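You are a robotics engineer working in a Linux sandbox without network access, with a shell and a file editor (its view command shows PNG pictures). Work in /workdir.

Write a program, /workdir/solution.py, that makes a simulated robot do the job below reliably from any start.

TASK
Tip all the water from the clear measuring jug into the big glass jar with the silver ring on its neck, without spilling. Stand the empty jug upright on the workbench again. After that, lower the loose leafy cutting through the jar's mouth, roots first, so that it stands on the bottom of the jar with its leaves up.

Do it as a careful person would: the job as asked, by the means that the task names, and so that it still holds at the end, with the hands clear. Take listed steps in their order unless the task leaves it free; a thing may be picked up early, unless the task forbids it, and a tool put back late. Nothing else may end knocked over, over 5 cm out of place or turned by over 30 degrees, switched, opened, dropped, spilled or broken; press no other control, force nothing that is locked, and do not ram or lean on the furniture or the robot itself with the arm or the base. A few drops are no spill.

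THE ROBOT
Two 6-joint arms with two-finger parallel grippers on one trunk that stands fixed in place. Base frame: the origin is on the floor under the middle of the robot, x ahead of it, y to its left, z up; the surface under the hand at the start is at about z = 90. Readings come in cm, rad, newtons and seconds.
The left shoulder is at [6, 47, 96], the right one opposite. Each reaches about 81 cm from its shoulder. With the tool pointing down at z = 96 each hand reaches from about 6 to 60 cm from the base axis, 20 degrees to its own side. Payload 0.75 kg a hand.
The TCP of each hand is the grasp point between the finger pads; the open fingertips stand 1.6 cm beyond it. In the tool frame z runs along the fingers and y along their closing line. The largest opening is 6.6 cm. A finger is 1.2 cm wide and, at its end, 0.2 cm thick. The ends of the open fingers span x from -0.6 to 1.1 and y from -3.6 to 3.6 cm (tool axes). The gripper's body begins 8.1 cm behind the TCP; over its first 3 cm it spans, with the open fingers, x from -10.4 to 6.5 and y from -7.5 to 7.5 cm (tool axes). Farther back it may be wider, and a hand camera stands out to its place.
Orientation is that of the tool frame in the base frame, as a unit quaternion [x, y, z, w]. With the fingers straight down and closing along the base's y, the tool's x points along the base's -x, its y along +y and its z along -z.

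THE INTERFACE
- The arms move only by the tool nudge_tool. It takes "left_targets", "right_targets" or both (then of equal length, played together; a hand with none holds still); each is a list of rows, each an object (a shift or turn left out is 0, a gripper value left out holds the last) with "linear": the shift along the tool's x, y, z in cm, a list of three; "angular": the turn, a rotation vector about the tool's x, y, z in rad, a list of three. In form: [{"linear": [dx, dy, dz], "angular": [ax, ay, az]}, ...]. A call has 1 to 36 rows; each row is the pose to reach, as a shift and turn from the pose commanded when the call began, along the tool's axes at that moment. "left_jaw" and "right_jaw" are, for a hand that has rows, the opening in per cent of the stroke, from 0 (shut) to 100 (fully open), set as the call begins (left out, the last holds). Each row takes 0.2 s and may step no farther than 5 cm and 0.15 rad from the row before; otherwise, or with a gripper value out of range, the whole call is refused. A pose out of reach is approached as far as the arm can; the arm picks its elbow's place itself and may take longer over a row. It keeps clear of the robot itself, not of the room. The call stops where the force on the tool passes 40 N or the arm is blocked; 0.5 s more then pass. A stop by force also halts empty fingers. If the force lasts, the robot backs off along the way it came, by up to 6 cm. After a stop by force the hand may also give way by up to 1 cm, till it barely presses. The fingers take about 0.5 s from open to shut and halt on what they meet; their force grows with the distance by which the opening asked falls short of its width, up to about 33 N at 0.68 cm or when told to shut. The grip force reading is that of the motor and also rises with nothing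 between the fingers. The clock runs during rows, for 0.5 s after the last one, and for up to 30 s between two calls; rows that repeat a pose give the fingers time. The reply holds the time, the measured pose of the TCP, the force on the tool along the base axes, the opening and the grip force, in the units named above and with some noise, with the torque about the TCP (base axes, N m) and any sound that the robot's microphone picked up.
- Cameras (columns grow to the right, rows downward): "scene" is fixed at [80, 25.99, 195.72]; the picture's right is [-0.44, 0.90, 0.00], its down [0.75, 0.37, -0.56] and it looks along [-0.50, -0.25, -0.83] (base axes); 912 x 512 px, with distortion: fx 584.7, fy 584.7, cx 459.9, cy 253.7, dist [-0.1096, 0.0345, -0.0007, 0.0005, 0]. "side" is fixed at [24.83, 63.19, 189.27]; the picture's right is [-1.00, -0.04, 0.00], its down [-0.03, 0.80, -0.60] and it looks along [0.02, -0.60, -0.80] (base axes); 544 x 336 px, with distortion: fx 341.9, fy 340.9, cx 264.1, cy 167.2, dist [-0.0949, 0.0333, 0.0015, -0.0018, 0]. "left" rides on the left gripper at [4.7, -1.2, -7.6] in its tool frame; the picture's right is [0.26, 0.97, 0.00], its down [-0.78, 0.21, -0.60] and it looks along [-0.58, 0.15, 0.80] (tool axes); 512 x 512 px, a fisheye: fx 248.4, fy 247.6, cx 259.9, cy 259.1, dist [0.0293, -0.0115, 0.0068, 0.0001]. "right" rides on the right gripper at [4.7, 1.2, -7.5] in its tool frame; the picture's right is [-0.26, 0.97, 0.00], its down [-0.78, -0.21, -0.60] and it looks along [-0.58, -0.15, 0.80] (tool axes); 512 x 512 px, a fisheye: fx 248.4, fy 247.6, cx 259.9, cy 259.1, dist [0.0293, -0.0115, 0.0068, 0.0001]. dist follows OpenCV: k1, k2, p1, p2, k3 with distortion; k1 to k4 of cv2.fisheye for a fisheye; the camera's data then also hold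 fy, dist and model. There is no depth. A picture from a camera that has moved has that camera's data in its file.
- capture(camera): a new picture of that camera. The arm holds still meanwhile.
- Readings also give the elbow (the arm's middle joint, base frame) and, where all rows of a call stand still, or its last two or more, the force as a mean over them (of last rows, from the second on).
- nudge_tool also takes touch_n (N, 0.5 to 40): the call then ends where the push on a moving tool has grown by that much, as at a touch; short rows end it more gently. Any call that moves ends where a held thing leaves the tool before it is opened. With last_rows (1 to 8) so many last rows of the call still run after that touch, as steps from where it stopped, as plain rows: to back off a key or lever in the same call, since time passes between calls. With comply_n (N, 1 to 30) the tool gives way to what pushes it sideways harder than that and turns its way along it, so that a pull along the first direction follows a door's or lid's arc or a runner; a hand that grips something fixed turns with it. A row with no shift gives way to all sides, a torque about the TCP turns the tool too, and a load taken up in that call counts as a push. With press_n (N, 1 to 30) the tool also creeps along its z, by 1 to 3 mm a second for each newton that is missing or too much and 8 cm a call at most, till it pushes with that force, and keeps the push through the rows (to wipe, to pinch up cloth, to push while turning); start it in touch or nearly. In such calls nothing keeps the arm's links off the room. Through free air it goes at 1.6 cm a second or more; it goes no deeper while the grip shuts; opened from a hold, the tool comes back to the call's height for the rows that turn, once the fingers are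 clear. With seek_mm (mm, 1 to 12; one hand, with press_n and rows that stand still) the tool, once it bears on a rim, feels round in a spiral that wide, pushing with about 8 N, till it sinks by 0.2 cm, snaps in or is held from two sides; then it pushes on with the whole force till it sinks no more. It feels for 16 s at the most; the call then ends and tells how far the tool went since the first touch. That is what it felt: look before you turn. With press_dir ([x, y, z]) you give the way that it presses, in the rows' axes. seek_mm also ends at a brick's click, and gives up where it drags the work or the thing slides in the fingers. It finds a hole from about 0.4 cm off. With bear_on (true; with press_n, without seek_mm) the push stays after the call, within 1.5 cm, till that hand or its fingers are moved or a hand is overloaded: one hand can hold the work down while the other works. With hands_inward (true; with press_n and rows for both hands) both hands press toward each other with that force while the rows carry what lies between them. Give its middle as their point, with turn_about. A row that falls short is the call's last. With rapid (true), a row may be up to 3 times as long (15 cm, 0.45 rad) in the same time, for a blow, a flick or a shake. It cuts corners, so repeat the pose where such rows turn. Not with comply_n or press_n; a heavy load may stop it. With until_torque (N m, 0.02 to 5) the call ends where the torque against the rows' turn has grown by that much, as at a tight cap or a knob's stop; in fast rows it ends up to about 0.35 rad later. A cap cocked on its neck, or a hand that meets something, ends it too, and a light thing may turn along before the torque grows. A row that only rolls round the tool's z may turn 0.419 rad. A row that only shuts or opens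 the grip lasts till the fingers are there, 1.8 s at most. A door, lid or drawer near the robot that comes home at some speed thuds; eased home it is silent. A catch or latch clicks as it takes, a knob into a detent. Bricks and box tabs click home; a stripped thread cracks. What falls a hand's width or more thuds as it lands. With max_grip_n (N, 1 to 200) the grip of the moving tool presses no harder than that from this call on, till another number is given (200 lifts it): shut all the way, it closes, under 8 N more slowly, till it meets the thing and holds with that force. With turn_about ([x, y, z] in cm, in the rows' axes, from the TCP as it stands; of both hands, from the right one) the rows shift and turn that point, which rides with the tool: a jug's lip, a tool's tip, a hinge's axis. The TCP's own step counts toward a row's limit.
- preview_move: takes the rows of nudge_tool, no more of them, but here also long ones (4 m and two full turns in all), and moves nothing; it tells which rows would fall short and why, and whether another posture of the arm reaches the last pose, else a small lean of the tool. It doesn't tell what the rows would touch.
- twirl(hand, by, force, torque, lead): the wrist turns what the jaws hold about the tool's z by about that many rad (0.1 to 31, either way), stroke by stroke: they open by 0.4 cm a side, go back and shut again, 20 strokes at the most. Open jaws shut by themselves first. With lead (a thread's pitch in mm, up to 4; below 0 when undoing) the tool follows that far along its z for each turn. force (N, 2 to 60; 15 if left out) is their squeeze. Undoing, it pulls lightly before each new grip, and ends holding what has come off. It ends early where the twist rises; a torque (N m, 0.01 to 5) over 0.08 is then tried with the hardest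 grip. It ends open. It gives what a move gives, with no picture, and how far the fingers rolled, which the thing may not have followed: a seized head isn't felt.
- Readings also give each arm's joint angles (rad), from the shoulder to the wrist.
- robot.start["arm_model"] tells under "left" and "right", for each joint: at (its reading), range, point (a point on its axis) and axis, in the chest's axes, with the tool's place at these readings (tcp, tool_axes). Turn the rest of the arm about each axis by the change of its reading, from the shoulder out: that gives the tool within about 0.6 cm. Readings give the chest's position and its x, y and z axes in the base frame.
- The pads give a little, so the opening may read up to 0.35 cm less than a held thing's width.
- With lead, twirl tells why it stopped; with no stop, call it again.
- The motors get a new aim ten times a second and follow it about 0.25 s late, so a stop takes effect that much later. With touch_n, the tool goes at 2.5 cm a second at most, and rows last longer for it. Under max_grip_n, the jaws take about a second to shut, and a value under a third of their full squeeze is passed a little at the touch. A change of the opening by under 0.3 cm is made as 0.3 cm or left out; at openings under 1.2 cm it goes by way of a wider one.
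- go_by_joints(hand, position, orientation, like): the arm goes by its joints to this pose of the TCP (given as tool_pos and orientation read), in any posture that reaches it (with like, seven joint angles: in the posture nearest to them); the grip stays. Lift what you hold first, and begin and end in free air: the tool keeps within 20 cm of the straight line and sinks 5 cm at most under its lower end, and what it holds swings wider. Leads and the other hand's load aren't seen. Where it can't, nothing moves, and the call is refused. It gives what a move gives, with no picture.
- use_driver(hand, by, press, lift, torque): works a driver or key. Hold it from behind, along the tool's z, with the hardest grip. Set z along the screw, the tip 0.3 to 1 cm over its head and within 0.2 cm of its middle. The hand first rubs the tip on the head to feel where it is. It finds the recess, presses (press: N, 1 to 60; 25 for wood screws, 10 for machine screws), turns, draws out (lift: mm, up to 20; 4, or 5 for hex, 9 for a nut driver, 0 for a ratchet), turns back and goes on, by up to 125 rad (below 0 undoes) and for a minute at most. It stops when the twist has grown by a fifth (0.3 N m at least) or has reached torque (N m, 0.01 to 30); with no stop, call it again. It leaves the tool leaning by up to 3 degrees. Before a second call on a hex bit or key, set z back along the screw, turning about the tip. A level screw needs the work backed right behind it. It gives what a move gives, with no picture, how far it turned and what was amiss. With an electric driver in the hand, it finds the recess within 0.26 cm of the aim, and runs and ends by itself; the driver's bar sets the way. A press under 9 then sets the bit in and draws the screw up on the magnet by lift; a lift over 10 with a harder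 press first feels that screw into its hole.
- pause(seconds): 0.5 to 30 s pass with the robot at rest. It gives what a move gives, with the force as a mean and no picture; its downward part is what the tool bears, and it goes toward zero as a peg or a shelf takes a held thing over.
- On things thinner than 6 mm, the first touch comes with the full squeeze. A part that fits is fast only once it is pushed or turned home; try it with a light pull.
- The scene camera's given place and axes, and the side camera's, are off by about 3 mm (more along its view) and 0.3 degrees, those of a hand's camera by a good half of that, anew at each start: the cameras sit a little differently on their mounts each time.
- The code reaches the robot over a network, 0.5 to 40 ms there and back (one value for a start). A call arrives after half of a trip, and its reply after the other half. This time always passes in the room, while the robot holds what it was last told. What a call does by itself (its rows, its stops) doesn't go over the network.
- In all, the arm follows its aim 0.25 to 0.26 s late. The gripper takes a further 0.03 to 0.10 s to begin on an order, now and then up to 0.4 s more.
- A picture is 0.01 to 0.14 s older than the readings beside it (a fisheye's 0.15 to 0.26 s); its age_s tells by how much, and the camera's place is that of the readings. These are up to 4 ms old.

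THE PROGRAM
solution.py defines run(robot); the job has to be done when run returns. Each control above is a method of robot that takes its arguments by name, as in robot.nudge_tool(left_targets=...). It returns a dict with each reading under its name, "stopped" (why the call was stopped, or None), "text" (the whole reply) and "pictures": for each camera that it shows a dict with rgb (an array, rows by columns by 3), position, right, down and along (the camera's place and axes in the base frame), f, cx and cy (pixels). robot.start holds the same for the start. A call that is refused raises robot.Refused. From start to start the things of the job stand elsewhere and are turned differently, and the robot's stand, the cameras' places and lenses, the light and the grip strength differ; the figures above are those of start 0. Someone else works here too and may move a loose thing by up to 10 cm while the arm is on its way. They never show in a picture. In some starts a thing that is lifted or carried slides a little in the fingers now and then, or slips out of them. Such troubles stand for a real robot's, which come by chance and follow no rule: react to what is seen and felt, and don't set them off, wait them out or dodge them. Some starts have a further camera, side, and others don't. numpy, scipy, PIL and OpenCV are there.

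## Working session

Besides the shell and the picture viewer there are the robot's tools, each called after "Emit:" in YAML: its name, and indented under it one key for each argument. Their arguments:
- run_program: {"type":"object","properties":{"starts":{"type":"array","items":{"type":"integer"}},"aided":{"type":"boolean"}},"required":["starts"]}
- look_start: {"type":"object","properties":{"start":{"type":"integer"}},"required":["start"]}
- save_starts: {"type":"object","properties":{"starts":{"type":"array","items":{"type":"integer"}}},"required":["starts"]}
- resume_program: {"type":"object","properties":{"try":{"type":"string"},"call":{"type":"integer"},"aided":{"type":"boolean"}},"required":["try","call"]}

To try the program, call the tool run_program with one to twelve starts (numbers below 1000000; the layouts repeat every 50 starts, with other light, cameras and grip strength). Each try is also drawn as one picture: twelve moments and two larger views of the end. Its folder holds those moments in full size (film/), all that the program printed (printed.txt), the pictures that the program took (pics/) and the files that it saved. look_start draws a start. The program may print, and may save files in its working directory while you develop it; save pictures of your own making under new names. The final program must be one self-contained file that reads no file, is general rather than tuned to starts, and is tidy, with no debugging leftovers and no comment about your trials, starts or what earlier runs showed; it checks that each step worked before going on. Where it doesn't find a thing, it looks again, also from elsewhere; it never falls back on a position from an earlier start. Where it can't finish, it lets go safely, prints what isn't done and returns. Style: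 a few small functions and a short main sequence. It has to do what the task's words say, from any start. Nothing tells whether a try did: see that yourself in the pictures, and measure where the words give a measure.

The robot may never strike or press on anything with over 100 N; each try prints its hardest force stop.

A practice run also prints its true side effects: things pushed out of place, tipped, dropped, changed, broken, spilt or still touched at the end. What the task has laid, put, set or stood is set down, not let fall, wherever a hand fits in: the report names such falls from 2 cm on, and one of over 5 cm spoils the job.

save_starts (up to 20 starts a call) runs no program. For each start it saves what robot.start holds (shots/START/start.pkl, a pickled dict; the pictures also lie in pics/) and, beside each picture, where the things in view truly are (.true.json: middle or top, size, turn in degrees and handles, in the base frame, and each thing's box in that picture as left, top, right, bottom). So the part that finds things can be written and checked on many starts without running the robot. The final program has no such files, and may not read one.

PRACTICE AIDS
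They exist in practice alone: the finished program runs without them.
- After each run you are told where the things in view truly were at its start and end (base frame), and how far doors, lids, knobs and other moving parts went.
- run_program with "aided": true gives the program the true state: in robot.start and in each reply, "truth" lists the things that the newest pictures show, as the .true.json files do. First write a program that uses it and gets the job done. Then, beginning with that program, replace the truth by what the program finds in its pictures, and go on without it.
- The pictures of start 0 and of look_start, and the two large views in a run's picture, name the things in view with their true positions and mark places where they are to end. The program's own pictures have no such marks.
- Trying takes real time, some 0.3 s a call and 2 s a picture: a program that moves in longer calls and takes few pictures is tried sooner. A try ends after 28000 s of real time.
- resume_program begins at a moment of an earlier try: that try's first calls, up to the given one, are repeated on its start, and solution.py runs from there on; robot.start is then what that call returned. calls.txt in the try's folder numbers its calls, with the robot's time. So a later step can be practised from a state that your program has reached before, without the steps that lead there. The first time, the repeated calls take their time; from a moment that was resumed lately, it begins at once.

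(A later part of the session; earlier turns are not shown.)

View /workdir/pics/crop_jug.png

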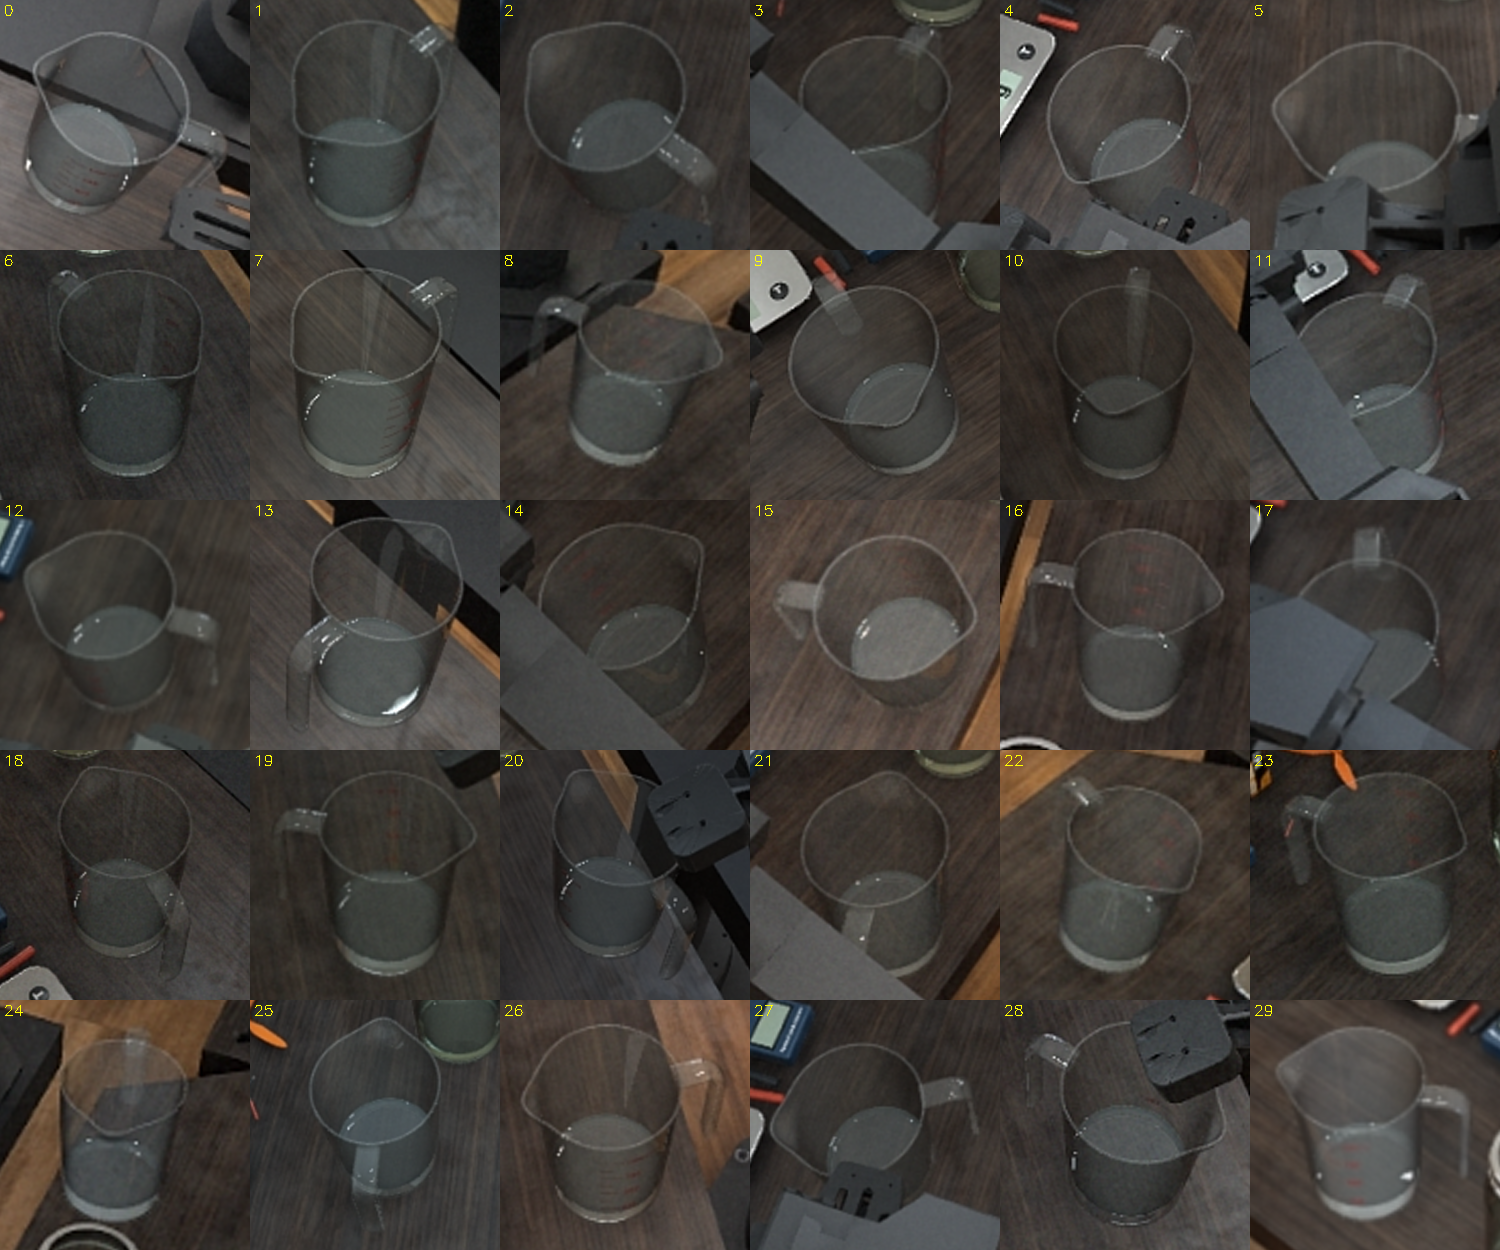

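View /workdir/pics/crop_cutting.png

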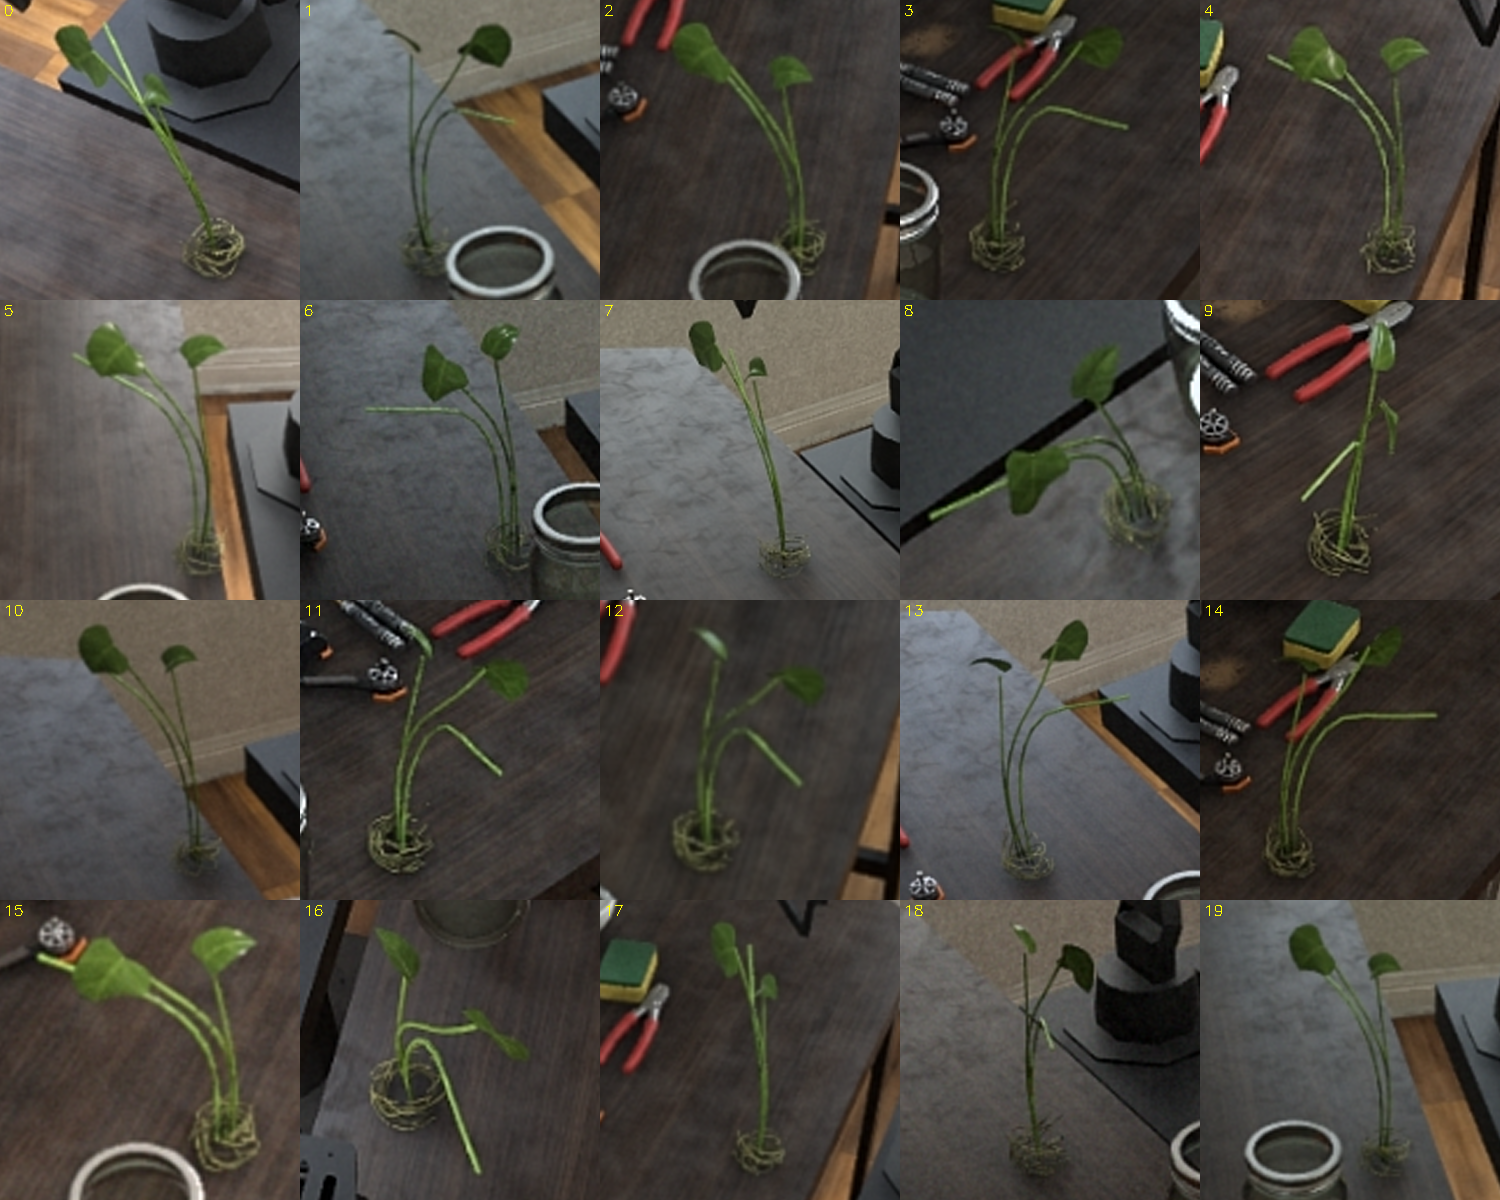

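View /workdir/pics/crop_jar.png

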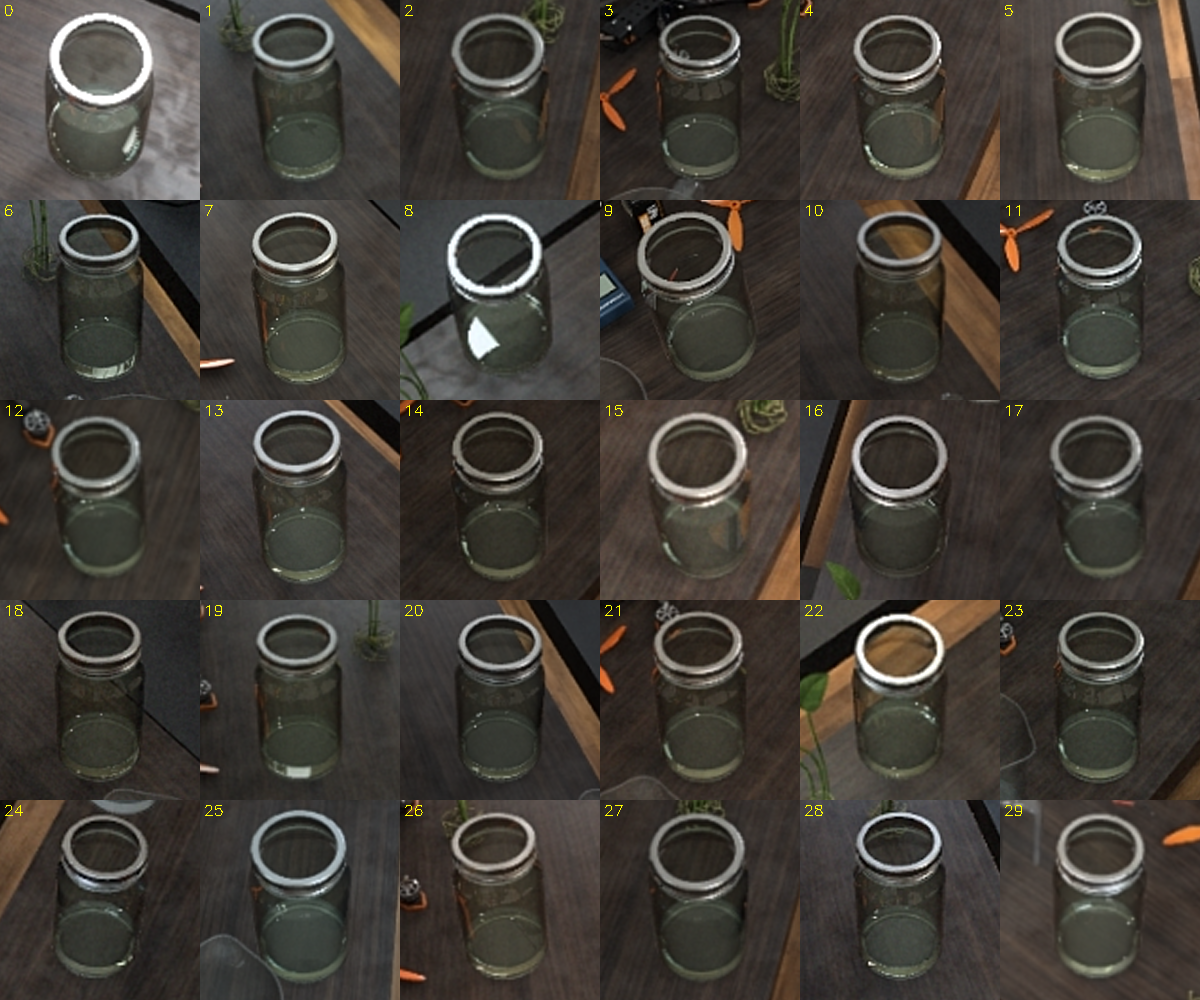

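```bash
cd /workdir; cat > solution.py <<'E'
import numpy as np, os, time
def run(robot):
    print(os.getcwd(), os.cpu_count(), [a for a in dir(robot) if not a.startswith('_')])
    print(robot.start.keys(), robot.start['pictures'].keys())
    rows=[{"linear":[0,0,-2.0*i],"angular":[0,0,0]} for i in range(1,8)]
    r=robot.nudge_tool(left_targets=rows)
    print(r['text']); print(r.keys(), r['pictures'].keys())
    r=robot.preview_move(left_targets=[{"linear":[-40,0,0]}])
    print(r['text']); print(r.keys())
    r=robot.go_by_joints(hand='left',position=[30,42,120],orientation=[0,1,0,0])
    print(r['text'])
    r=robot.capture(camera='left')
    print(r['text'],r['pictures'].keys(), r.keys())
    print(r.get('truth'))
    r=robot.pause(seconds=1)
    print(r['text'])
    r=robot.nudge_tool(left_targets=[{}]*3,left_jaw=0)
    print(r['text'])
    r=robot.capture(camera='left')
    t=time.time(); a=np.random.rand(500,500)
    for i in range(20): a@a
    print(time.time()-t)
E
```

```text
(no output)
```

Emit:
run_program:
  starts: [0]
  aided: true

```text
start 0: the program ran to its end; ended at 6 s after 7 calls; force stops 0; side effects: none; picture: runs/003_start0/film.png
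truly, at the start (base frame, cm): measuring jug middle [28.3, 35.7, 97.2], turned 92.0 degrees; big mason jar middle [38.8, 9.8, 98.7], turned 108.0 degrees; workbench top top [58.5, -18.0, 90.0], turned -90.0 degrees; pothos cutting middle [30.7, -32.5, 103.9], turned 47.0 degrees; mason jar top [38.8, 9.8, 90.4], turned 108.0 degrees; bottle opener middle [35.5, 60.4, 90.6], turned -146.0 degrees; 4 mm heat-shrink tube middle [50.8, 57.6, 90.7], turned -90.0 degrees; 4 mm heat-shrink tube middle [51.0, 57.4, 90.4], turned -90.0 degrees; key ring middle [38.7, 62.5, 90.3], turned to -0.5 degrees (shut -5.0, open 150.0); 4 mm heat-shrink tube middle [51.0, 58.1, 90.7], turned -90.0 degrees; 4 mm heat-shrink tube middle [51.1, 58.5, 90.7], turned -90.0 degrees; 4 mm heat-shrink tube middle [51.0, 58.9, 90.7], turned -90.0 degrees; 9 mm heat-shrink tube middle [56.2, 57.9, 90.6], turned -90.0 degrees; 9 mm heat-shrink tube middle [56.1, 58.9, 90.6], turned -90.0 degrees; kitchen scale tare button middle [53.9, 31.5, 91.9], slid to -0.0 (shut 0.0, open 0.2); 9 mm heat-shrink tube middle [56.1, 59.9, 90.6], turned -90.0 degrees
truly, at the end (base frame, cm): measuring jug middle [28.3, 35.7, 97.2], turned 92.0 degrees; big mason jar middle [38.8, 9.8, 98.7], turned 108.0 degrees; workbench top top [58.5, -18.0, 90.0], turned -90.0 degrees; pothos cutting middle [30.7, -32.5, 103.9], turned 47.0 degrees; mason jar top [38.8, 9.8, 90.4], turned 108.0 degrees; pliers middle [51.4, -44.1, 90.8], turned -90.0 degrees; bottle opener middle [35.5, 60.4, 90.6], turned -146.0 degrees; jar ring middle [38.8, 9.8, 106.6], turned 108.0 degrees; sponge middle [58.0, -53.5, 91.6]; kitchen scale tare button middle [53.9, 31.5, 91.9], slid to -0.0 (shut 0.0, open 0.2); second drone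 motor middle [51.7, -26.2, 91.9], turned to -0.0 degrees (shut 0.0, open 360.0); 9 mm heat-shrink tube middle [53.5, 26.7, 90.4], turned -85.0 degrees; hex driver middle [63.4, -33.6, 90.8], turned -89.0 degrees; 9 mm heat-shrink tube middle [54.7, 25.0, 90.4], turned -93.0 degrees; hex driver middle [63.5, -31.4, 90.8], turned -91.0 degrees; pack C yellow plug middle [60.0, 16.8, 101.0], turned 5.0 degrees
truly, parts that move: key ring turns from -5 (shut) to 150 (open) degrees: -0.5 at the start, -0.5 to -0.5 on the way, -0.5 at the end; kitchen scale tare button slides from 0 (shut) to 2 (open) mm: -0 at the start, -0 to -0 on the way, -0 at the end; second drone motor turns from 0 (shut) to 360 (open) degrees: -0 at the start, -0 to -0 on the way, -0 at the end
tor', 'centre': [51.7, -26.2, 91.9], 'moves': 'turns', 'axis': [0.0, 0.0, 1.0], 'pivot': [51.7, -26.2, 91.3], 'now': -0.0, 'shut_open': [0.0, 360.0]}, {'name': '9 mm heat-shrink tube', 'centre': [53.5, 26.7, 90.4], 'size': [0.9, 4.3, 0.7], 'yaw': -85.0, 'tilt': 0, 'foot_top_z': [90.0, 90.7]}, {'name': 'hex driver', 'centre': [63.4, -33.6, 90.8], 'size': [1.6, 17.9, 1.6], 'yaw': -89.0, 'tilt': 0, 'foot_top_z': [90.0, 91.6]}, {'name': '9 mm heat-shrink tube', 'centre': [54.7, 25.0, 90.4], 'size': [0.9, 4.3, 0.7], 'yaw': -93.0, 'tilt': 0, 'foot_top_z': [90.0, 90.7]}, {'name': '9 mm heat-shrink tube', 'centre': [56.2, 57.9, 90.6], 'size': [0.9, 4.3, 0.7], 'yaw': -90.0, 'tilt': 0, 'foot_top_z': [90.2, 90.9]}, {'name': 'hex driver', 'centre': [63.5, -31.4, 90.8], 'size': [1.6, 18.0, 1.6], 'yaw': -91.0, 'tilt': 0, 'foot_top_z': [90.0, 91.6]}]
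t: 4.7
left_tool_pos: [30.6, 41.93, 119.47]
left_orientation: [0.0, 1.0, 0.002, -0.009]
left_ft_force: [11.4, -0.7, 9.6]
left_mean force: [12.66, -1.3, 10.15]
left_moment: [0.04, -0.35, -0.01]
left_grip_width: 6.6
left_gripper_force: 0.1
left_joint angles: [0.202, -0.248, 0.0, 1.375, 0.002, 2.033, 0.202]
left_elbow: [4.41, 47.3, 126.5]
right_tool_pos: [30.02, -47.03, 115.81]
right_orientation: [-0.002, 1.0, -0.002, -0.004]
right_ft_force: [0.2, -1.4, 0.1]
right_mean force: [0.7, -0.41, 0.85]
right_moment: [0.07, -0.04, 0.07]
right_grip_width: 6.6
right_gripper_force: 0.0
right_joint angles: [0.002, -0.337, 0.0, 1.587, -0.003, 1.901, -0.003]
right_elbow: [1.7, -46.99, 126.31]
chest position: [-0.0, 0.01, 96.01]
chest axes: [[1.0, 0.0, 0.0], [0.0, 1.0, 0.0], [0.0, 0.0, 1.0]]
t: 6.2
left_tool_pos: [30.54, 41.86, 119.43]
left_orientation: [0.001, 1.0, 0.004, -0.01]
left_ft_force: [8.2, -0.8, 4.8]
left_mean force: [9.78, -0.92, 6.68]
left_moment: [-0.16, -0.37, -0.1]
left_grip_width: 0.0
left_gripper_force: 25.5
left_joint angles: [0.209, -0.25, 0.0, 1.377, -0.003, 2.035, 0.204]
left_elbow: [4.41, 47.3, 126.5]
right_tool_pos: [30.02, -47.03, 115.8]
right_orientation: [-0.002, 1.0, -0.002, -0.004]
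right_ft_force: [0.2, -1.1, 0.3]
right_mean force: [0.27, -0.71, 0.42]
right_moment: [0.06, 0.01, 0.04]
right_grip_width: 6.6
right_gripper_force: 0.1
right_joint angles: [0.002, -0.337, 0.0, 1.587, -0.003, 1.901, -0.003]
right_elbow: [1.7, -46.99, 126.31]
left joints allow a turn about the tool's z of: [3.142, -2.793]
chest position: [-0.0, 0.01, 96.01]
chest axes: [[1.0, 0.0, 0.0], [0.0, 1.0, 0.0], [0.0, 0.0, 1.0]]
0.22671246528625488
```

```bash
cd /workdir; ls -R runs/003_start0 | head -50; cat runs/003_start0/calls.txt; grep -v '^right\|^chest' runs/003_start0/printed.txt | cut -c1-600
```

```text
runs/003_start0:
calls.txt
film
film.png
pics
printed.txt
solution.py

runs/003_start0/film:
00_0s.png
01_0s.png
02_0s.png
03_6s.png
04_6s.png
05_6s.png
06_6s.png
07_6s.png
08_6s.png
09_6s.png
10_6s.png
11_6s.png

runs/003_start0/pics:
000_left.json
000_left.png
000_right.json
000_right.png
000_scene.json
000_scene.png
000_side.json
000_side.png
004_left.json
004_left.png
008_left.json
008_left.png
1 2.0 s nudge_tool
2 2.0 s preview_move
3 3.1 s go_by_joints
4 3.1 s capture
5 4.7 s pause
6 6.2 s nudge_tool
7 6.3 s capture
/workdir/runs/003_start0 2 ['Refused', 'start']
dict_keys(['stopped', 'text', 't', 'left_tool_pos', 'left_orientation', 'left_ft_force', 'left_moment', 'left_grip_width', 'left_gripper_force', 'left_joint angles', 'left_elbow', 'right_tool_pos', 'right_orientation', 'right_ft_force', 'right_moment', 'right_grip_width', 'right_gripper_force', 'right_joint angles', 'right_elbow', 'chest position', 'chest axes', 'truth', 'pictures', 'arm_model']) dict_keys(['scene', 'right', 'left', 'side'])
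t: 2.0
left_tool_pos: [39.43, 47.06, 117.66]
left_orientation: [-0.003, 1.0, 0.001, 0.0]
left_ft_force: [-14.8, -0.7, -15.1]
left_moment: [0.02, -0.32, 0.01]
left_grip_width: 6.6
left_gripper_force: 0.1
left_joint angles: [-0.002, -0.005, 0.0, 1.18, -0.002, 1.969, 0.002]
left_elbow: [11.8, 46.99, 125.99]
left joints allow a turn about the tool's z of: [2.967, -2.967]
dict_keys(['stopped', 'text', 't', 'left_tool_pos', 'left_orientation', 'left_ft_force', 'left_moment', 'left_grip_width', 'left_gripper_force', 'left_joint angles', 'left_elbow', 'right_tool_pos', 'right_orientation', 'right_ft_force', 'right_moment', 'right_grip_width', 'right_gripper_force', 'right_joint angles', 'right_elbow', "left joints allow a turn about the tool's z of", 'chest position', 'chest axes', 'truth', 'pictures']) dict_keys([])
left hand would fall short: row 1 (row 1: joint 5 at its end (1 is at the shoulder); short by 30.7 cm and 0.0 rad; no clear posture reaches the last pose from here)
dict_keys(['stopped', 'text', 'left hand would fall short', 'truth', 'pictures'])
t: 3.1
left_tool_pos: [30.73, 42.0, 119.5]
left_orientation: [-0.001, 1.0, 0.001, -0.008]
left_ft_force: [11.3, -1.8, 10.6]
left_moment: [0.03, -0.38, 0.03]
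left_grip_width: 6.6
left_gripper_force: 0.1
left_joint angles: [0.199, -0.246, 0.0, 1.372, 0.0, 2.032, 0.201]
left_elbow: [4.5, 47.3, 126.5]
taken dict_keys(['left']) dict_keys(['stopped', 'text', 'taken', 'truth', 'pictures'])
[{'name': 'measuring jug', 'centre': [28.3, 35.7, 97.2], 'size': [17.3, 12.0, 14.5], 'yaw': 92.0, 'tilt': 0, 'foot_top_z': [90.0, 104.5], 'handles': [[28.0, 43.7, 98.0]]}, {'name': 'big mason jar', 'centre': [38.8, 9.8, 98.7], 'size': [9.8, 9.8, 17.4], 'yaw': 108.0, 'tilt': 0, 'foot_top_z': [90.0, 107.4]}, {'name': 'workbench top', 'top': [58.5, -18.0, 90.0], 'size': [124.0, 69.0], 'yaw': -90.0}, {'name': 'pothos cutting', 'centre': [30.7, -32.5, 103.9], 'size': [15.9, 10.2, 27.8], 'yaw': 47.0, 'tilt': 0, 'foot_top_z': [90.0, 117.8]}, {'name': 'mason jar', 'top': [38.8, 9.8, 90.4], 'size': [6.
t: 4.7
left_tool_pos: [30.6, 41.93, 119.47]
left_orientation: [0.0, 1.0, 0.002, -0.009]
left_ft_force: [11.4, -0.7, 9.6]
left_mean force: [12.66, -1.3, 10.15]
left_moment: [0.04, -0.35, -0.01]
left_grip_width: 6.6
left_gripper_force: 0.1
left_joint angles: [0.202, -0.248, 0.0, 1.375, 0.002, 2.033, 0.202]
left_elbow: [4.41, 47.3, 126.5]
t: 6.2
left_tool_pos: [30.54, 41.86, 119.43]
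left_orientation: [0.001, 1.0, 0.004, -0.01]
left_ft_force: [8.2, -0.8, 4.8]
left_mean force: [9.78, -0.92, 6.68]
left_moment: [-0.16, -0.37, -0.1]
left_grip_width: 0.0
left_gripper_force: 25.5
left_joint angles: [0.209, -0.25, 0.0, 1.377, -0.003, 2.035, 0.204]
left_elbow: [4.41, 47.3, 126.5]
left joints allow a turn about the tool's z of: [3.142, -2.793]
0.22671246528625488
```

```bash
mkdir -p /workdir/dev; cd /workdir/dev; cat > base.py <<'E'
import numpy as np, cv2, pickle, json, time
from scipy.spatial.transform import Rotation as Rot
from scipy.optimize import least_squares
from scipy import ndimage as ndi

def rv(v): return Rot.from_rotvec(v).as_matrix()
def Rx(a): c,s=np.cos(a),np.sin(a); return np.array([[1,0,0],[0,c,-s],[0,s,c]])
def Ry(a): c,s=np.cos(a),np.sin(a); return np.array([[c,0,s],[0,1,0],[-s,0,c]])
def Rz(a): c,s=np.cos(a),np.sin(a); return np.array([[c,-s,0],[s,c,0],[0,0,1]])
def pose(R=np.eye(3),p=(0,0,0)):
    T=np.eye(4); T[:3,:3]=R; T[:3,3]=p; return T
inv=np.linalg.inv
def apply(T,P): return np.asarray(P)@T[:3,:3].T+T[:3,3]
def unit(v): v=np.asarray(v,float); return v/np.linalg.norm(v)
def wrap(a): return (a+np.pi)%(2*np.pi)-np.pi
D=np.pi/180
SH={'left':np.array([6,47,96.]),'right':np.array([6,-47,96.])}
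R0=np.array([[0,0,1],[0,1,0],[-1,0,0.]])
LO=np.array([-3.054,-1.815,0.035,-3.054,-1.833,-3.054]); HI=np.array([3.054,1.222,3.107,3.054,2.199,3.054])
SIGN={'left':np.array([-1,1,1,-1,1,-1]),'right':np.ones(6)}
def joints(r,h): return np.delete(r[h+'_joint angles'],2)*SIGN[h]
def tool(r,h): return pose(Rot.from_quat(r[h+'_orientation']).as_matrix(),r[h+'_tool_pos'])
def fk(h,q):
    A=Rz(q[0])@Ry(q[1]); B=A@Ry(q[2]-np.pi/2)
    R=B@Rx(q[3])@Ry(q[4])@Rx(q[5])@R0
    return pose(R,SH[h]+A@[5.96,0,30]+B[:,0]*30+R[:,2]*19.97)
def ik(h,T):
    w=T[:3,3]-19.97*T[:3,2]-SH[h]; a=np.arctan2(w[1],w[0]); r=np.hypot(w[0],w[1]); d=np.hypot(r,w[2])
    L=np.hypot(5.96,30); o=np.arctan2(5.96,30)
    c=(d*d-L*L-900)/(60*L)
    if abs(c)>1: return []
    e=np.arccos(c); b=np.arctan2(r,w[2])-np.arctan2(30*np.sin(e),L+30*c)-o; e=e+o
    M=(Rz(a)@Ry(b+e-np.pi/2)).T@T[:3,:3]@R0.T
    p=np.arccos(np.clip(M[0,0],-1,1)); r1=np.arctan2(M[1,0],-M[2,0]); r2=np.arctan2(M[0,1],M[0,2])
    return [np.array([a,b,e,r1,p,r2]),np.array([a,b,e,wrap(r1+np.pi),-p,wrap(r2+np.pi)])]
def ok(q,m=0): return np.all(q>LO+m)&np.all(q<HI-m)
class Cam:
    def __init__(s,p):
        s.T=pose(np.array([p['right'],p['down'],p['along']],float).T,p['position'])
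        u,_,v=np.linalg.svd(s.T[:3,:3]); s.T[:3,:3]=u@v
        s.f=np.array([p['f'],p.get('fy',p['f'])]); s.c=np.array([p['cx'],p['cy']]); s.k=np.array(p.get('dist',[0]*5),float); s.fish=p.get('model')=='fisheye'
        s.rgb=p.get('rgb')
    def pc(s,X):
        k=s.k
        if s.fish:
            r=np.hypot(X[...,0],X[...,1])+1e-9; t=np.arctan2(r,X[...,2]); t2=t*t
            xy=X[...,:2]*(t*(1+t2*(k[0]+t2*(k[1]+t2*(k[2]+t2*k[3]))))/r)[...,None]
        else:
            x,y=X[...,0]/X[...,2],X[...,1]/X[...,2]; r2=x*x+y*y; g=1+r2*(k[0]+r2*(k[1]+r2*k[4]))
            xy=np.stack([x*g+2*k[2]*x*y+k[3]*(r2+2*x*x),y*g+k[2]*(r2+2*y*y)+2*k[3]*x*y],-1)
        return xy*s.f+s.c
    def proj(s,P): return s.pc((np.asarray(P,float)-s.T[:3,3])@s.T[:3,:3])
    def ray(s,uv):
        uv=np.asarray(uv,float).reshape(-1,1,2); K=np.array([[s.f[0],0,s.c[0]],[0,s.f[1],s.c[1]],[0,0,1]])
        n=(cv2.fisheye.undistortPoints(uv,K,s.k[:4]) if s.fish else cv2.undistortPoints(uv,K,s.k)).reshape(-1,2)
        d=np.c_[n,np.ones(len(n))]@s.T[:3,:3].T
        return d/np.linalg.norm(d,axis=1)[:,None]
def mount(r,h):
    return inv(tool(r,h))@Cam(r['pictures'][h]).T
def look_pose(h,M,eye,at,q0):
    """reachable tool pose with camera at eye looking at 'at'"""
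    z=unit(np.asarray(at,float)-eye); best=None
    loc=M[:3,:3]@unit([0,-0.35,1])
    A=Rot.align_vectors([z],[loc])[0].as_matrix()
    for a in np.arange(0,360,10)*D:
        R=rv(z*a)@A; T=pose(R,eye-R@M[:3,3])
        for q in ik(h,T):
            if ok(q,0.1):
                c=np.abs(q-q0).sum()-0.3*T[2,3]
                if best is None or c<best[0]: best=(c,T,q)
    return best and best[1:]
def goj(robot,h,T,q=None):
    kw={} if q is None else {'like':np.insert(q*SIGN[h],2,0).tolist()}
    return robot.go_by_joints(hand=h,position=T[:3,3].tolist(),orientation=Rot.from_matrix(T[:3,:3]).as_quat().tolist(),**kw)
def find(r,name):
    return [t for t in r['truth'] if t['name']==name][0]
E
cat > t1.py <<'E'
from base import *
for s in (0,1):
  d=pickle.load(open(f'../shots/{s}/start.pkl','rb'))
  for h in SH:
    q=joints(d,h); print(np.round(fk(h,q)-tool(d,h),3)[:3].ravel(), np.round(ik(h,tool(d,h))[0]-q,3))
    print(np.round(mount(d,h),3))
E
python3 t1.py
```

```text
[ 0.     0.002 -0.003 -0.025  0.002  0.    -0.     0.007  0.003 -0.
  0.    -0.025] [-0.    -0.001  0.001 -0.    -0.003 -0.002]
[[ 0.254 -0.777 -0.577  4.799]
 [ 0.967  0.204  0.151 -1.296]
 [-0.    -0.596  0.803 -7.575]
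 [ 0.     0.     0.     1.   ]]
[ 0.    -0.    -0.001 -0.043 -0.    -0.     0.     0.02   0.001  0.
  0.    -0.036] [-0.001  0.001 -0.002 -0.    -0.    -0.   ]
[[-2.570e-01 -7.750e-01 -5.780e-01  4.676e+00]
 [ 9.660e-01 -2.070e-01 -1.530e-01  1.263e+00]
 [-1.000e-03 -5.970e-01  8.020e-01 -7.555e+00]
 [ 0.000e+00  0.000e+00  0.000e+00  1.000e+00]]
[ 0.     0.001 -0.003  0.007  0.001  0.     0.     0.002  0.003  0.
  0.    -0.028] [-0.    -0.002  0.001 -0.    -0.002 -0.001]
[[ 2.560e-01 -7.760e-01 -5.770e-01  4.798e+00]
 [ 9.670e-01  2.050e-01  1.530e-01 -1.250e+00]
 [-1.000e-03 -5.970e-01  8.020e-01 -7.581e+00]
 [ 0.000e+00  0.000e+00  0.000e+00  1.000e+00]]
[ 0.    -0.001 -0.001  0.008 -0.001  0.    -0.    -0.012  0.001 -0.
  0.    -0.02 ] [ 0.    -0.001  0.     0.    -0.001  0.001]
[[-2.560e-01 -7.750e-01 -5.780e-01  4.638e+00]
 [ 9.670e-01 -2.060e-01 -1.520e-01  1.206e+00]
 [-1.000e-03 -5.970e-01  8.020e-01 -7.530e+00]
 [ 0.000e+00  0.000e+00  0.000e+00  1.000e+00]]
```

View /workdir/runs/003_start0/pics/008_left.png

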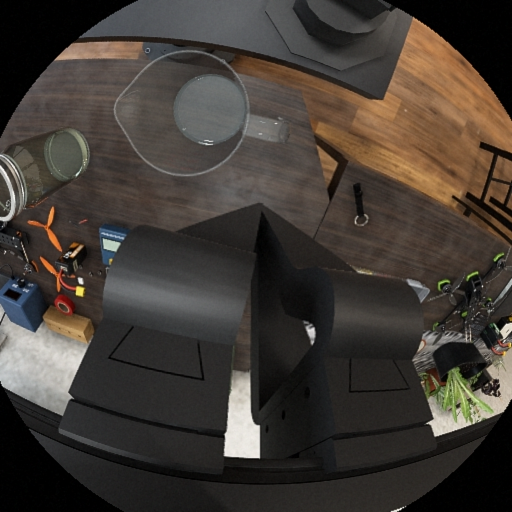

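```bash
cd /workdir/dev; cat > e1.py <<'E'
def run(robot):
    s=robot.start; log=[]
    for h,name,views in (('left','measuring jug',[(0,88,27),(180,40,26),(120,35,27),(60,45,26),(150,15,27),(90,12,28),(200,60,30)]),
                         ('right','pothos cutting',[(180,75,30),(180,30,26),(220,25,26),(270,25,28),(240,5,26),(290,45,28),(200,5,24),(260,65,28),(320,30,28)])):
        M=mount(s,h); c=np.array(find(s,name)['centre']); r=s; home=tool(s,h); home[2,3]=124; home[0,3]=24
        for az,el,d in views:
            eye=c+d*np.array([np.cos(az*D)*np.cos(el*D),np.sin(az*D)*np.cos(el*D),np.sin(el*D)])
            L=look_pose(h,M,eye,c,joints(s,h))
            if L is None: print('no',az,el); continue
            try:
                r=goj(robot,h,*L)
                r=robot.pause(seconds=0.6)
            except robot.Refused as e: print('ref',az,el,e); continue
            p=robot.capture(camera=h)
            print(h,az,el,np.round(L[0][:3,3],1),r[h+'_tool_pos'],np.round(L[1],2),r['stopped'])
            log.append((h,{k:v for k,v in r.items() if k!='pictures'},p['pictures'][h],p['truth']))
    pickle.dump(log,open('log.pkl','wb'))
E
cat base.py e1.py > ../solution.py
```

```text
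(no output)
```

Emit:
run_program:
  starts: [13]
  aided: true

```text
start 13: the program ran to its end; ended at 50 s after 45 calls; force stops 0; side effects: none; picture: runs/004_start13/film.png
truly, at the start (base frame, cm): measuring jug middle [38.0, 30.2, 97.2], turned 6.0 degrees; big mason jar middle [43.8, 6.5, 98.7], turned -80.0 degrees; workbench top top [63.5, -18.0, 90.0], turned -90.0 degrees; pothos cutting middle [41.0, -23.0, 103.9], turned -47.0 degrees; mason jar top [43.8, 6.5, 90.4], turned -80.0 degrees; bottle opener middle [40.5, 60.4, 90.6], turned -146.0 degrees; pliers middle [56.4, -44.1, 90.8], turned -90.0 degrees; case clip middle [52.8, 62.1, 91.3], turned to -0.0 degrees (shut 0.0, open 90.0); 4 mm heat-shrink tube middle [56.0, 58.1, 90.7], turned -90.0 degrees; 4 mm heat-shrink tube middle [56.0, 59.7, 90.7], turned -90.0 degrees; 4 mm heat-shrink tube middle [56.0, 61.8, 90.7], turned -89.0 degrees; 4 mm heat-shrink tube middle [55.9, 64.3, 90.7], turned -90.0 degrees; 4 mm heat-shrink tube middle [55.7, 65.2, 90.7], turned -90.0 degrees; 4 mm heat-shrink tube middle [56.2, 64.8, 90.7], turned -90.0 degrees; second drone motor middle [56.7, -26.2, 91.9], turned to -0.0 degrees (shut 0.0, open 360.0); sponge middle [63.0, -53.5, 91.6]
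truly, at the end (base frame, cm): measuring jug middle [37.9, 29.4, 97.2], turned 10.0 degrees; big mason jar middle [43.8, 6.5, 98.7], turned -80.0 degrees; workbench top top [63.5, -18.0, 90.0], turned -90.0 degrees; pothos cutting middle [45.1, -23.2, 103.9], turned -61.0 degrees; mason jar top [43.8, 6.5, 90.4], turned -80.0 degrees; jar ring middle [43.8, 6.5, 106.6], turned -80.0 degrees; second drone motor middle [56.7, -26.2, 91.9], turned to -0.0 degrees (shut 0.0, open 360.0); pliers middle [56.4, -44.1, 90.8], turned -90.0 degrees; kitchen scale tare button middle [58.9, 31.5, 91.9], slid to -0.0 (shut 0.0, open 0.2); hex driver middle [68.4, -33.6, 90.8], turned -89.0 degrees; 9 mm heat-shrink tube middle [58.5, 26.7, 90.4], turned -85.0 degrees; hex driver middle [68.5, -31.4, 90.8], turned -91.0 degrees; pack C yellow plug middle [65.0, 16.8, 101.0], turned 5.0 degrees; 9 mm heat-shrink tube middle [59.7, 25.0, 90.4], turned -93.0 degrees; pack checker middle [61.2, 20.0, 91.3], turned -90.0 degrees; wire offcut middle [57.6, 11.8, 90.1], turned -60.0 degrees
truly, parts that move: case clip turns from 0 (shut) to 90 (open) degrees: -0 at the start, -0 to -0 on the way, -0 at the end; second drone motor turns from 0 (shut) to 360 (open) degrees: -0 at the start, -0 to -0 on the way, -0 at the end; key ring turns from -5 (shut) to 150 (open) degrees: -0.5 at the start, -0.5 to -0.5 on the way, -0.5 at the end; kitchen scale tare button slides from 0 (shut) to 2 (open) mm: -0 at the start, -0 to -0 on the way, -0 at the end; second drone motor turns from 0 (shut) to 360 (open) degrees: -0 at the start, -0 to -0 on the way, -0 at the end; second drone motor turns from 0 (shut) to 360 (open) degrees: -0 at the start, -0 to -0 on the way, -0 at the end
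left 0 88 [ 39.6  32.4 115.5] [39.63, 32.54, 115.07] [-0.24  0.1   1.16 -0.33  1.94 -1.3 ] None
left 180 40 [ 25.7  28.3 109.4] [25.68, 28.05, 108.79] [-1.26 -0.37  2.    0.71  1.57 -0.24] None
left 120 35 [ 32.4  43.1 109.1] [32.44, 43.17, 109.02] [ 0.39 -0.34  2.01 -0.75  1.63  1.03] None
left 60 45 [ 43.5  39.2 111.1] [43.5, 39.27, 110.67] [-0.    0.26  1.14 -0.44  2.01  2.08] None
left 150 15 [ 22.9  38.2 104.2] [22.94, 38.29, 103.96] [-0.76 -1.3   2.71  0.38  0.79  0.07] None
left 90 12 [ 39.9  48.8 102.7] [39.74, 48.65, 102.26] [ 0.47  0.35  1.63 -0.86  2.    1.55] None
left 200 60 [ 30.1  26.2 116.7] [30.41, 25.95, 115.41] [-0.88 -0.08  1.33  0.28  1.91 -0.51] None
right 180 75 [ 36.3 -25.2 124.7] [36.41, -25.4, 124.31] [0.53 0.06 0.86 0.18 1.93 1.55] None
right 180 30 [ 26.8 -21.3 114. ] [26.91, -20.86, 113.06] [ 1.36 -0.18  1.73 -0.85  1.64  0.4 ] None
right 220 25 [ 30.4 -33.4 113.1] [30.55, -33.37, 112.58] [ 0.11 -0.71  2.17  0.67  1.08 -0.55] None
right 270 25 [ 42.  -39.6 114. ] [41.98, -39.6, 113.52] [-0.19  0.12  1.39  0.85  1.89 -1.46] None
right 240 5 [ 34.  -38.7 107. ] [34.09, -38.72, 106.41] [-0.42 -0.25  2.31  1.26  1.56 -1.42] None
right 290 45 [ 44.2 -34.8 119.1] [44.24, -34.89, 118.64] [ 0.06  0.2   0.95  0.56  1.95 -2.27] None
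right 200 5 [ 26.  -26.1 106.1] [25.99, -26.08, 105.53] [ 1.55 -0.39  2.52 -1.44  1.39  0.64] None
right 260 65 [ 40.8 -32.9 120.6] [40.77, -32.93, 120.26] [0.04 0.07 1.14 0.74 1.89 1.07] None
no 320 30
```

```bash
cd /workdir/dev; cat > t2.py <<'E'
from base import *
log=pickle.load(open('../runs/004_start13/log.pkl','rb'))
for h,r,p,t in log:
    print(h,r['t'],[(x['name'][:5],x['centre'],x['yaw']) for x in t if x['name'] in('measuring jug','pothos cutting')])
for h in SH:
    ims=[p['rgb'][:400,:,::-1] for hh,r,p,t in log if hh==h]
    while len(ims)%3: ims.append(ims[0]*0)
    cv2.imwrite(f'../pics/{h}.png',np.vstack([np.hstack(ims[i:i+3]) for i in range(0,len(ims),3)]))
E
python3 t2.py
```

```text
left 2.8 [('measu', [38.0, 30.2, 97.2], 6.0), ('potho', [41.0, -23.0, 103.9], -47.0)]
left 5.8 [('measu', [38.0, 30.2, 97.2], 6.0), ('potho', [41.0, -23.0, 103.9], -47.0)]
left 9.5 [('measu', [38.0, 30.2, 97.2], 6.0), ('potho', [41.0, -23.0, 103.9], -47.0)]
left 12.3 [('measu', [38.0, 30.2, 97.2], 6.0), ('potho', [41.0, -23.0, 103.9], -47.0)]
left 15.9 [('measu', [38.0, 30.2, 97.2], 6.0), ('potho', [41.0, -23.0, 103.9], -47.0)]
left 19.6 [('measu', [38.0, 30.2, 97.2], 6.0), ('potho', [41.0, -23.0, 103.9], -47.0)]
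left 22.9 [('measu', [37.9, 29.4, 97.2], 10.0), ('potho', [41.0, -23.0, 103.9], -47.0)]
right 25.9 [('measu', [37.9, 29.4, 97.2], 10.0), ('potho', [41.0, -23.0, 103.9], -47.0)]
right 28.9 [('measu', [37.9, 29.4, 97.2], 10.0), ('potho', [41.0, -23.0, 103.9], -47.0)]
right 32.4 [('measu', [37.9, 29.4, 97.2], 10.0), ('potho', [41.0, -23.0, 103.9], -47.0)]
right 35.2 [('measu', [37.9, 29.4, 97.2], 10.0), ('potho', [41.0, -23.0, 103.9], -47.0)]
right 38.1 [('measu', [37.9, 29.4, 97.2], 10.0), ('potho', [41.0, -23.0, 103.9], -47.0)]
right 41.4 [('measu', [37.9, 29.4, 97.2], 10.0), ('potho', [41.0, -23.0, 103.9], -47.0)]
right 45.5 [('measu', [37.9, 29.4, 97.2], 10.0), ('potho', [45.1, -23.2, 103.9], -61.0)]
right 49.8 [('measu', [37.9, 29.4, 97.2], 10.0), ('potho', [45.1, -23.2, 103.9], -61.0)]
```

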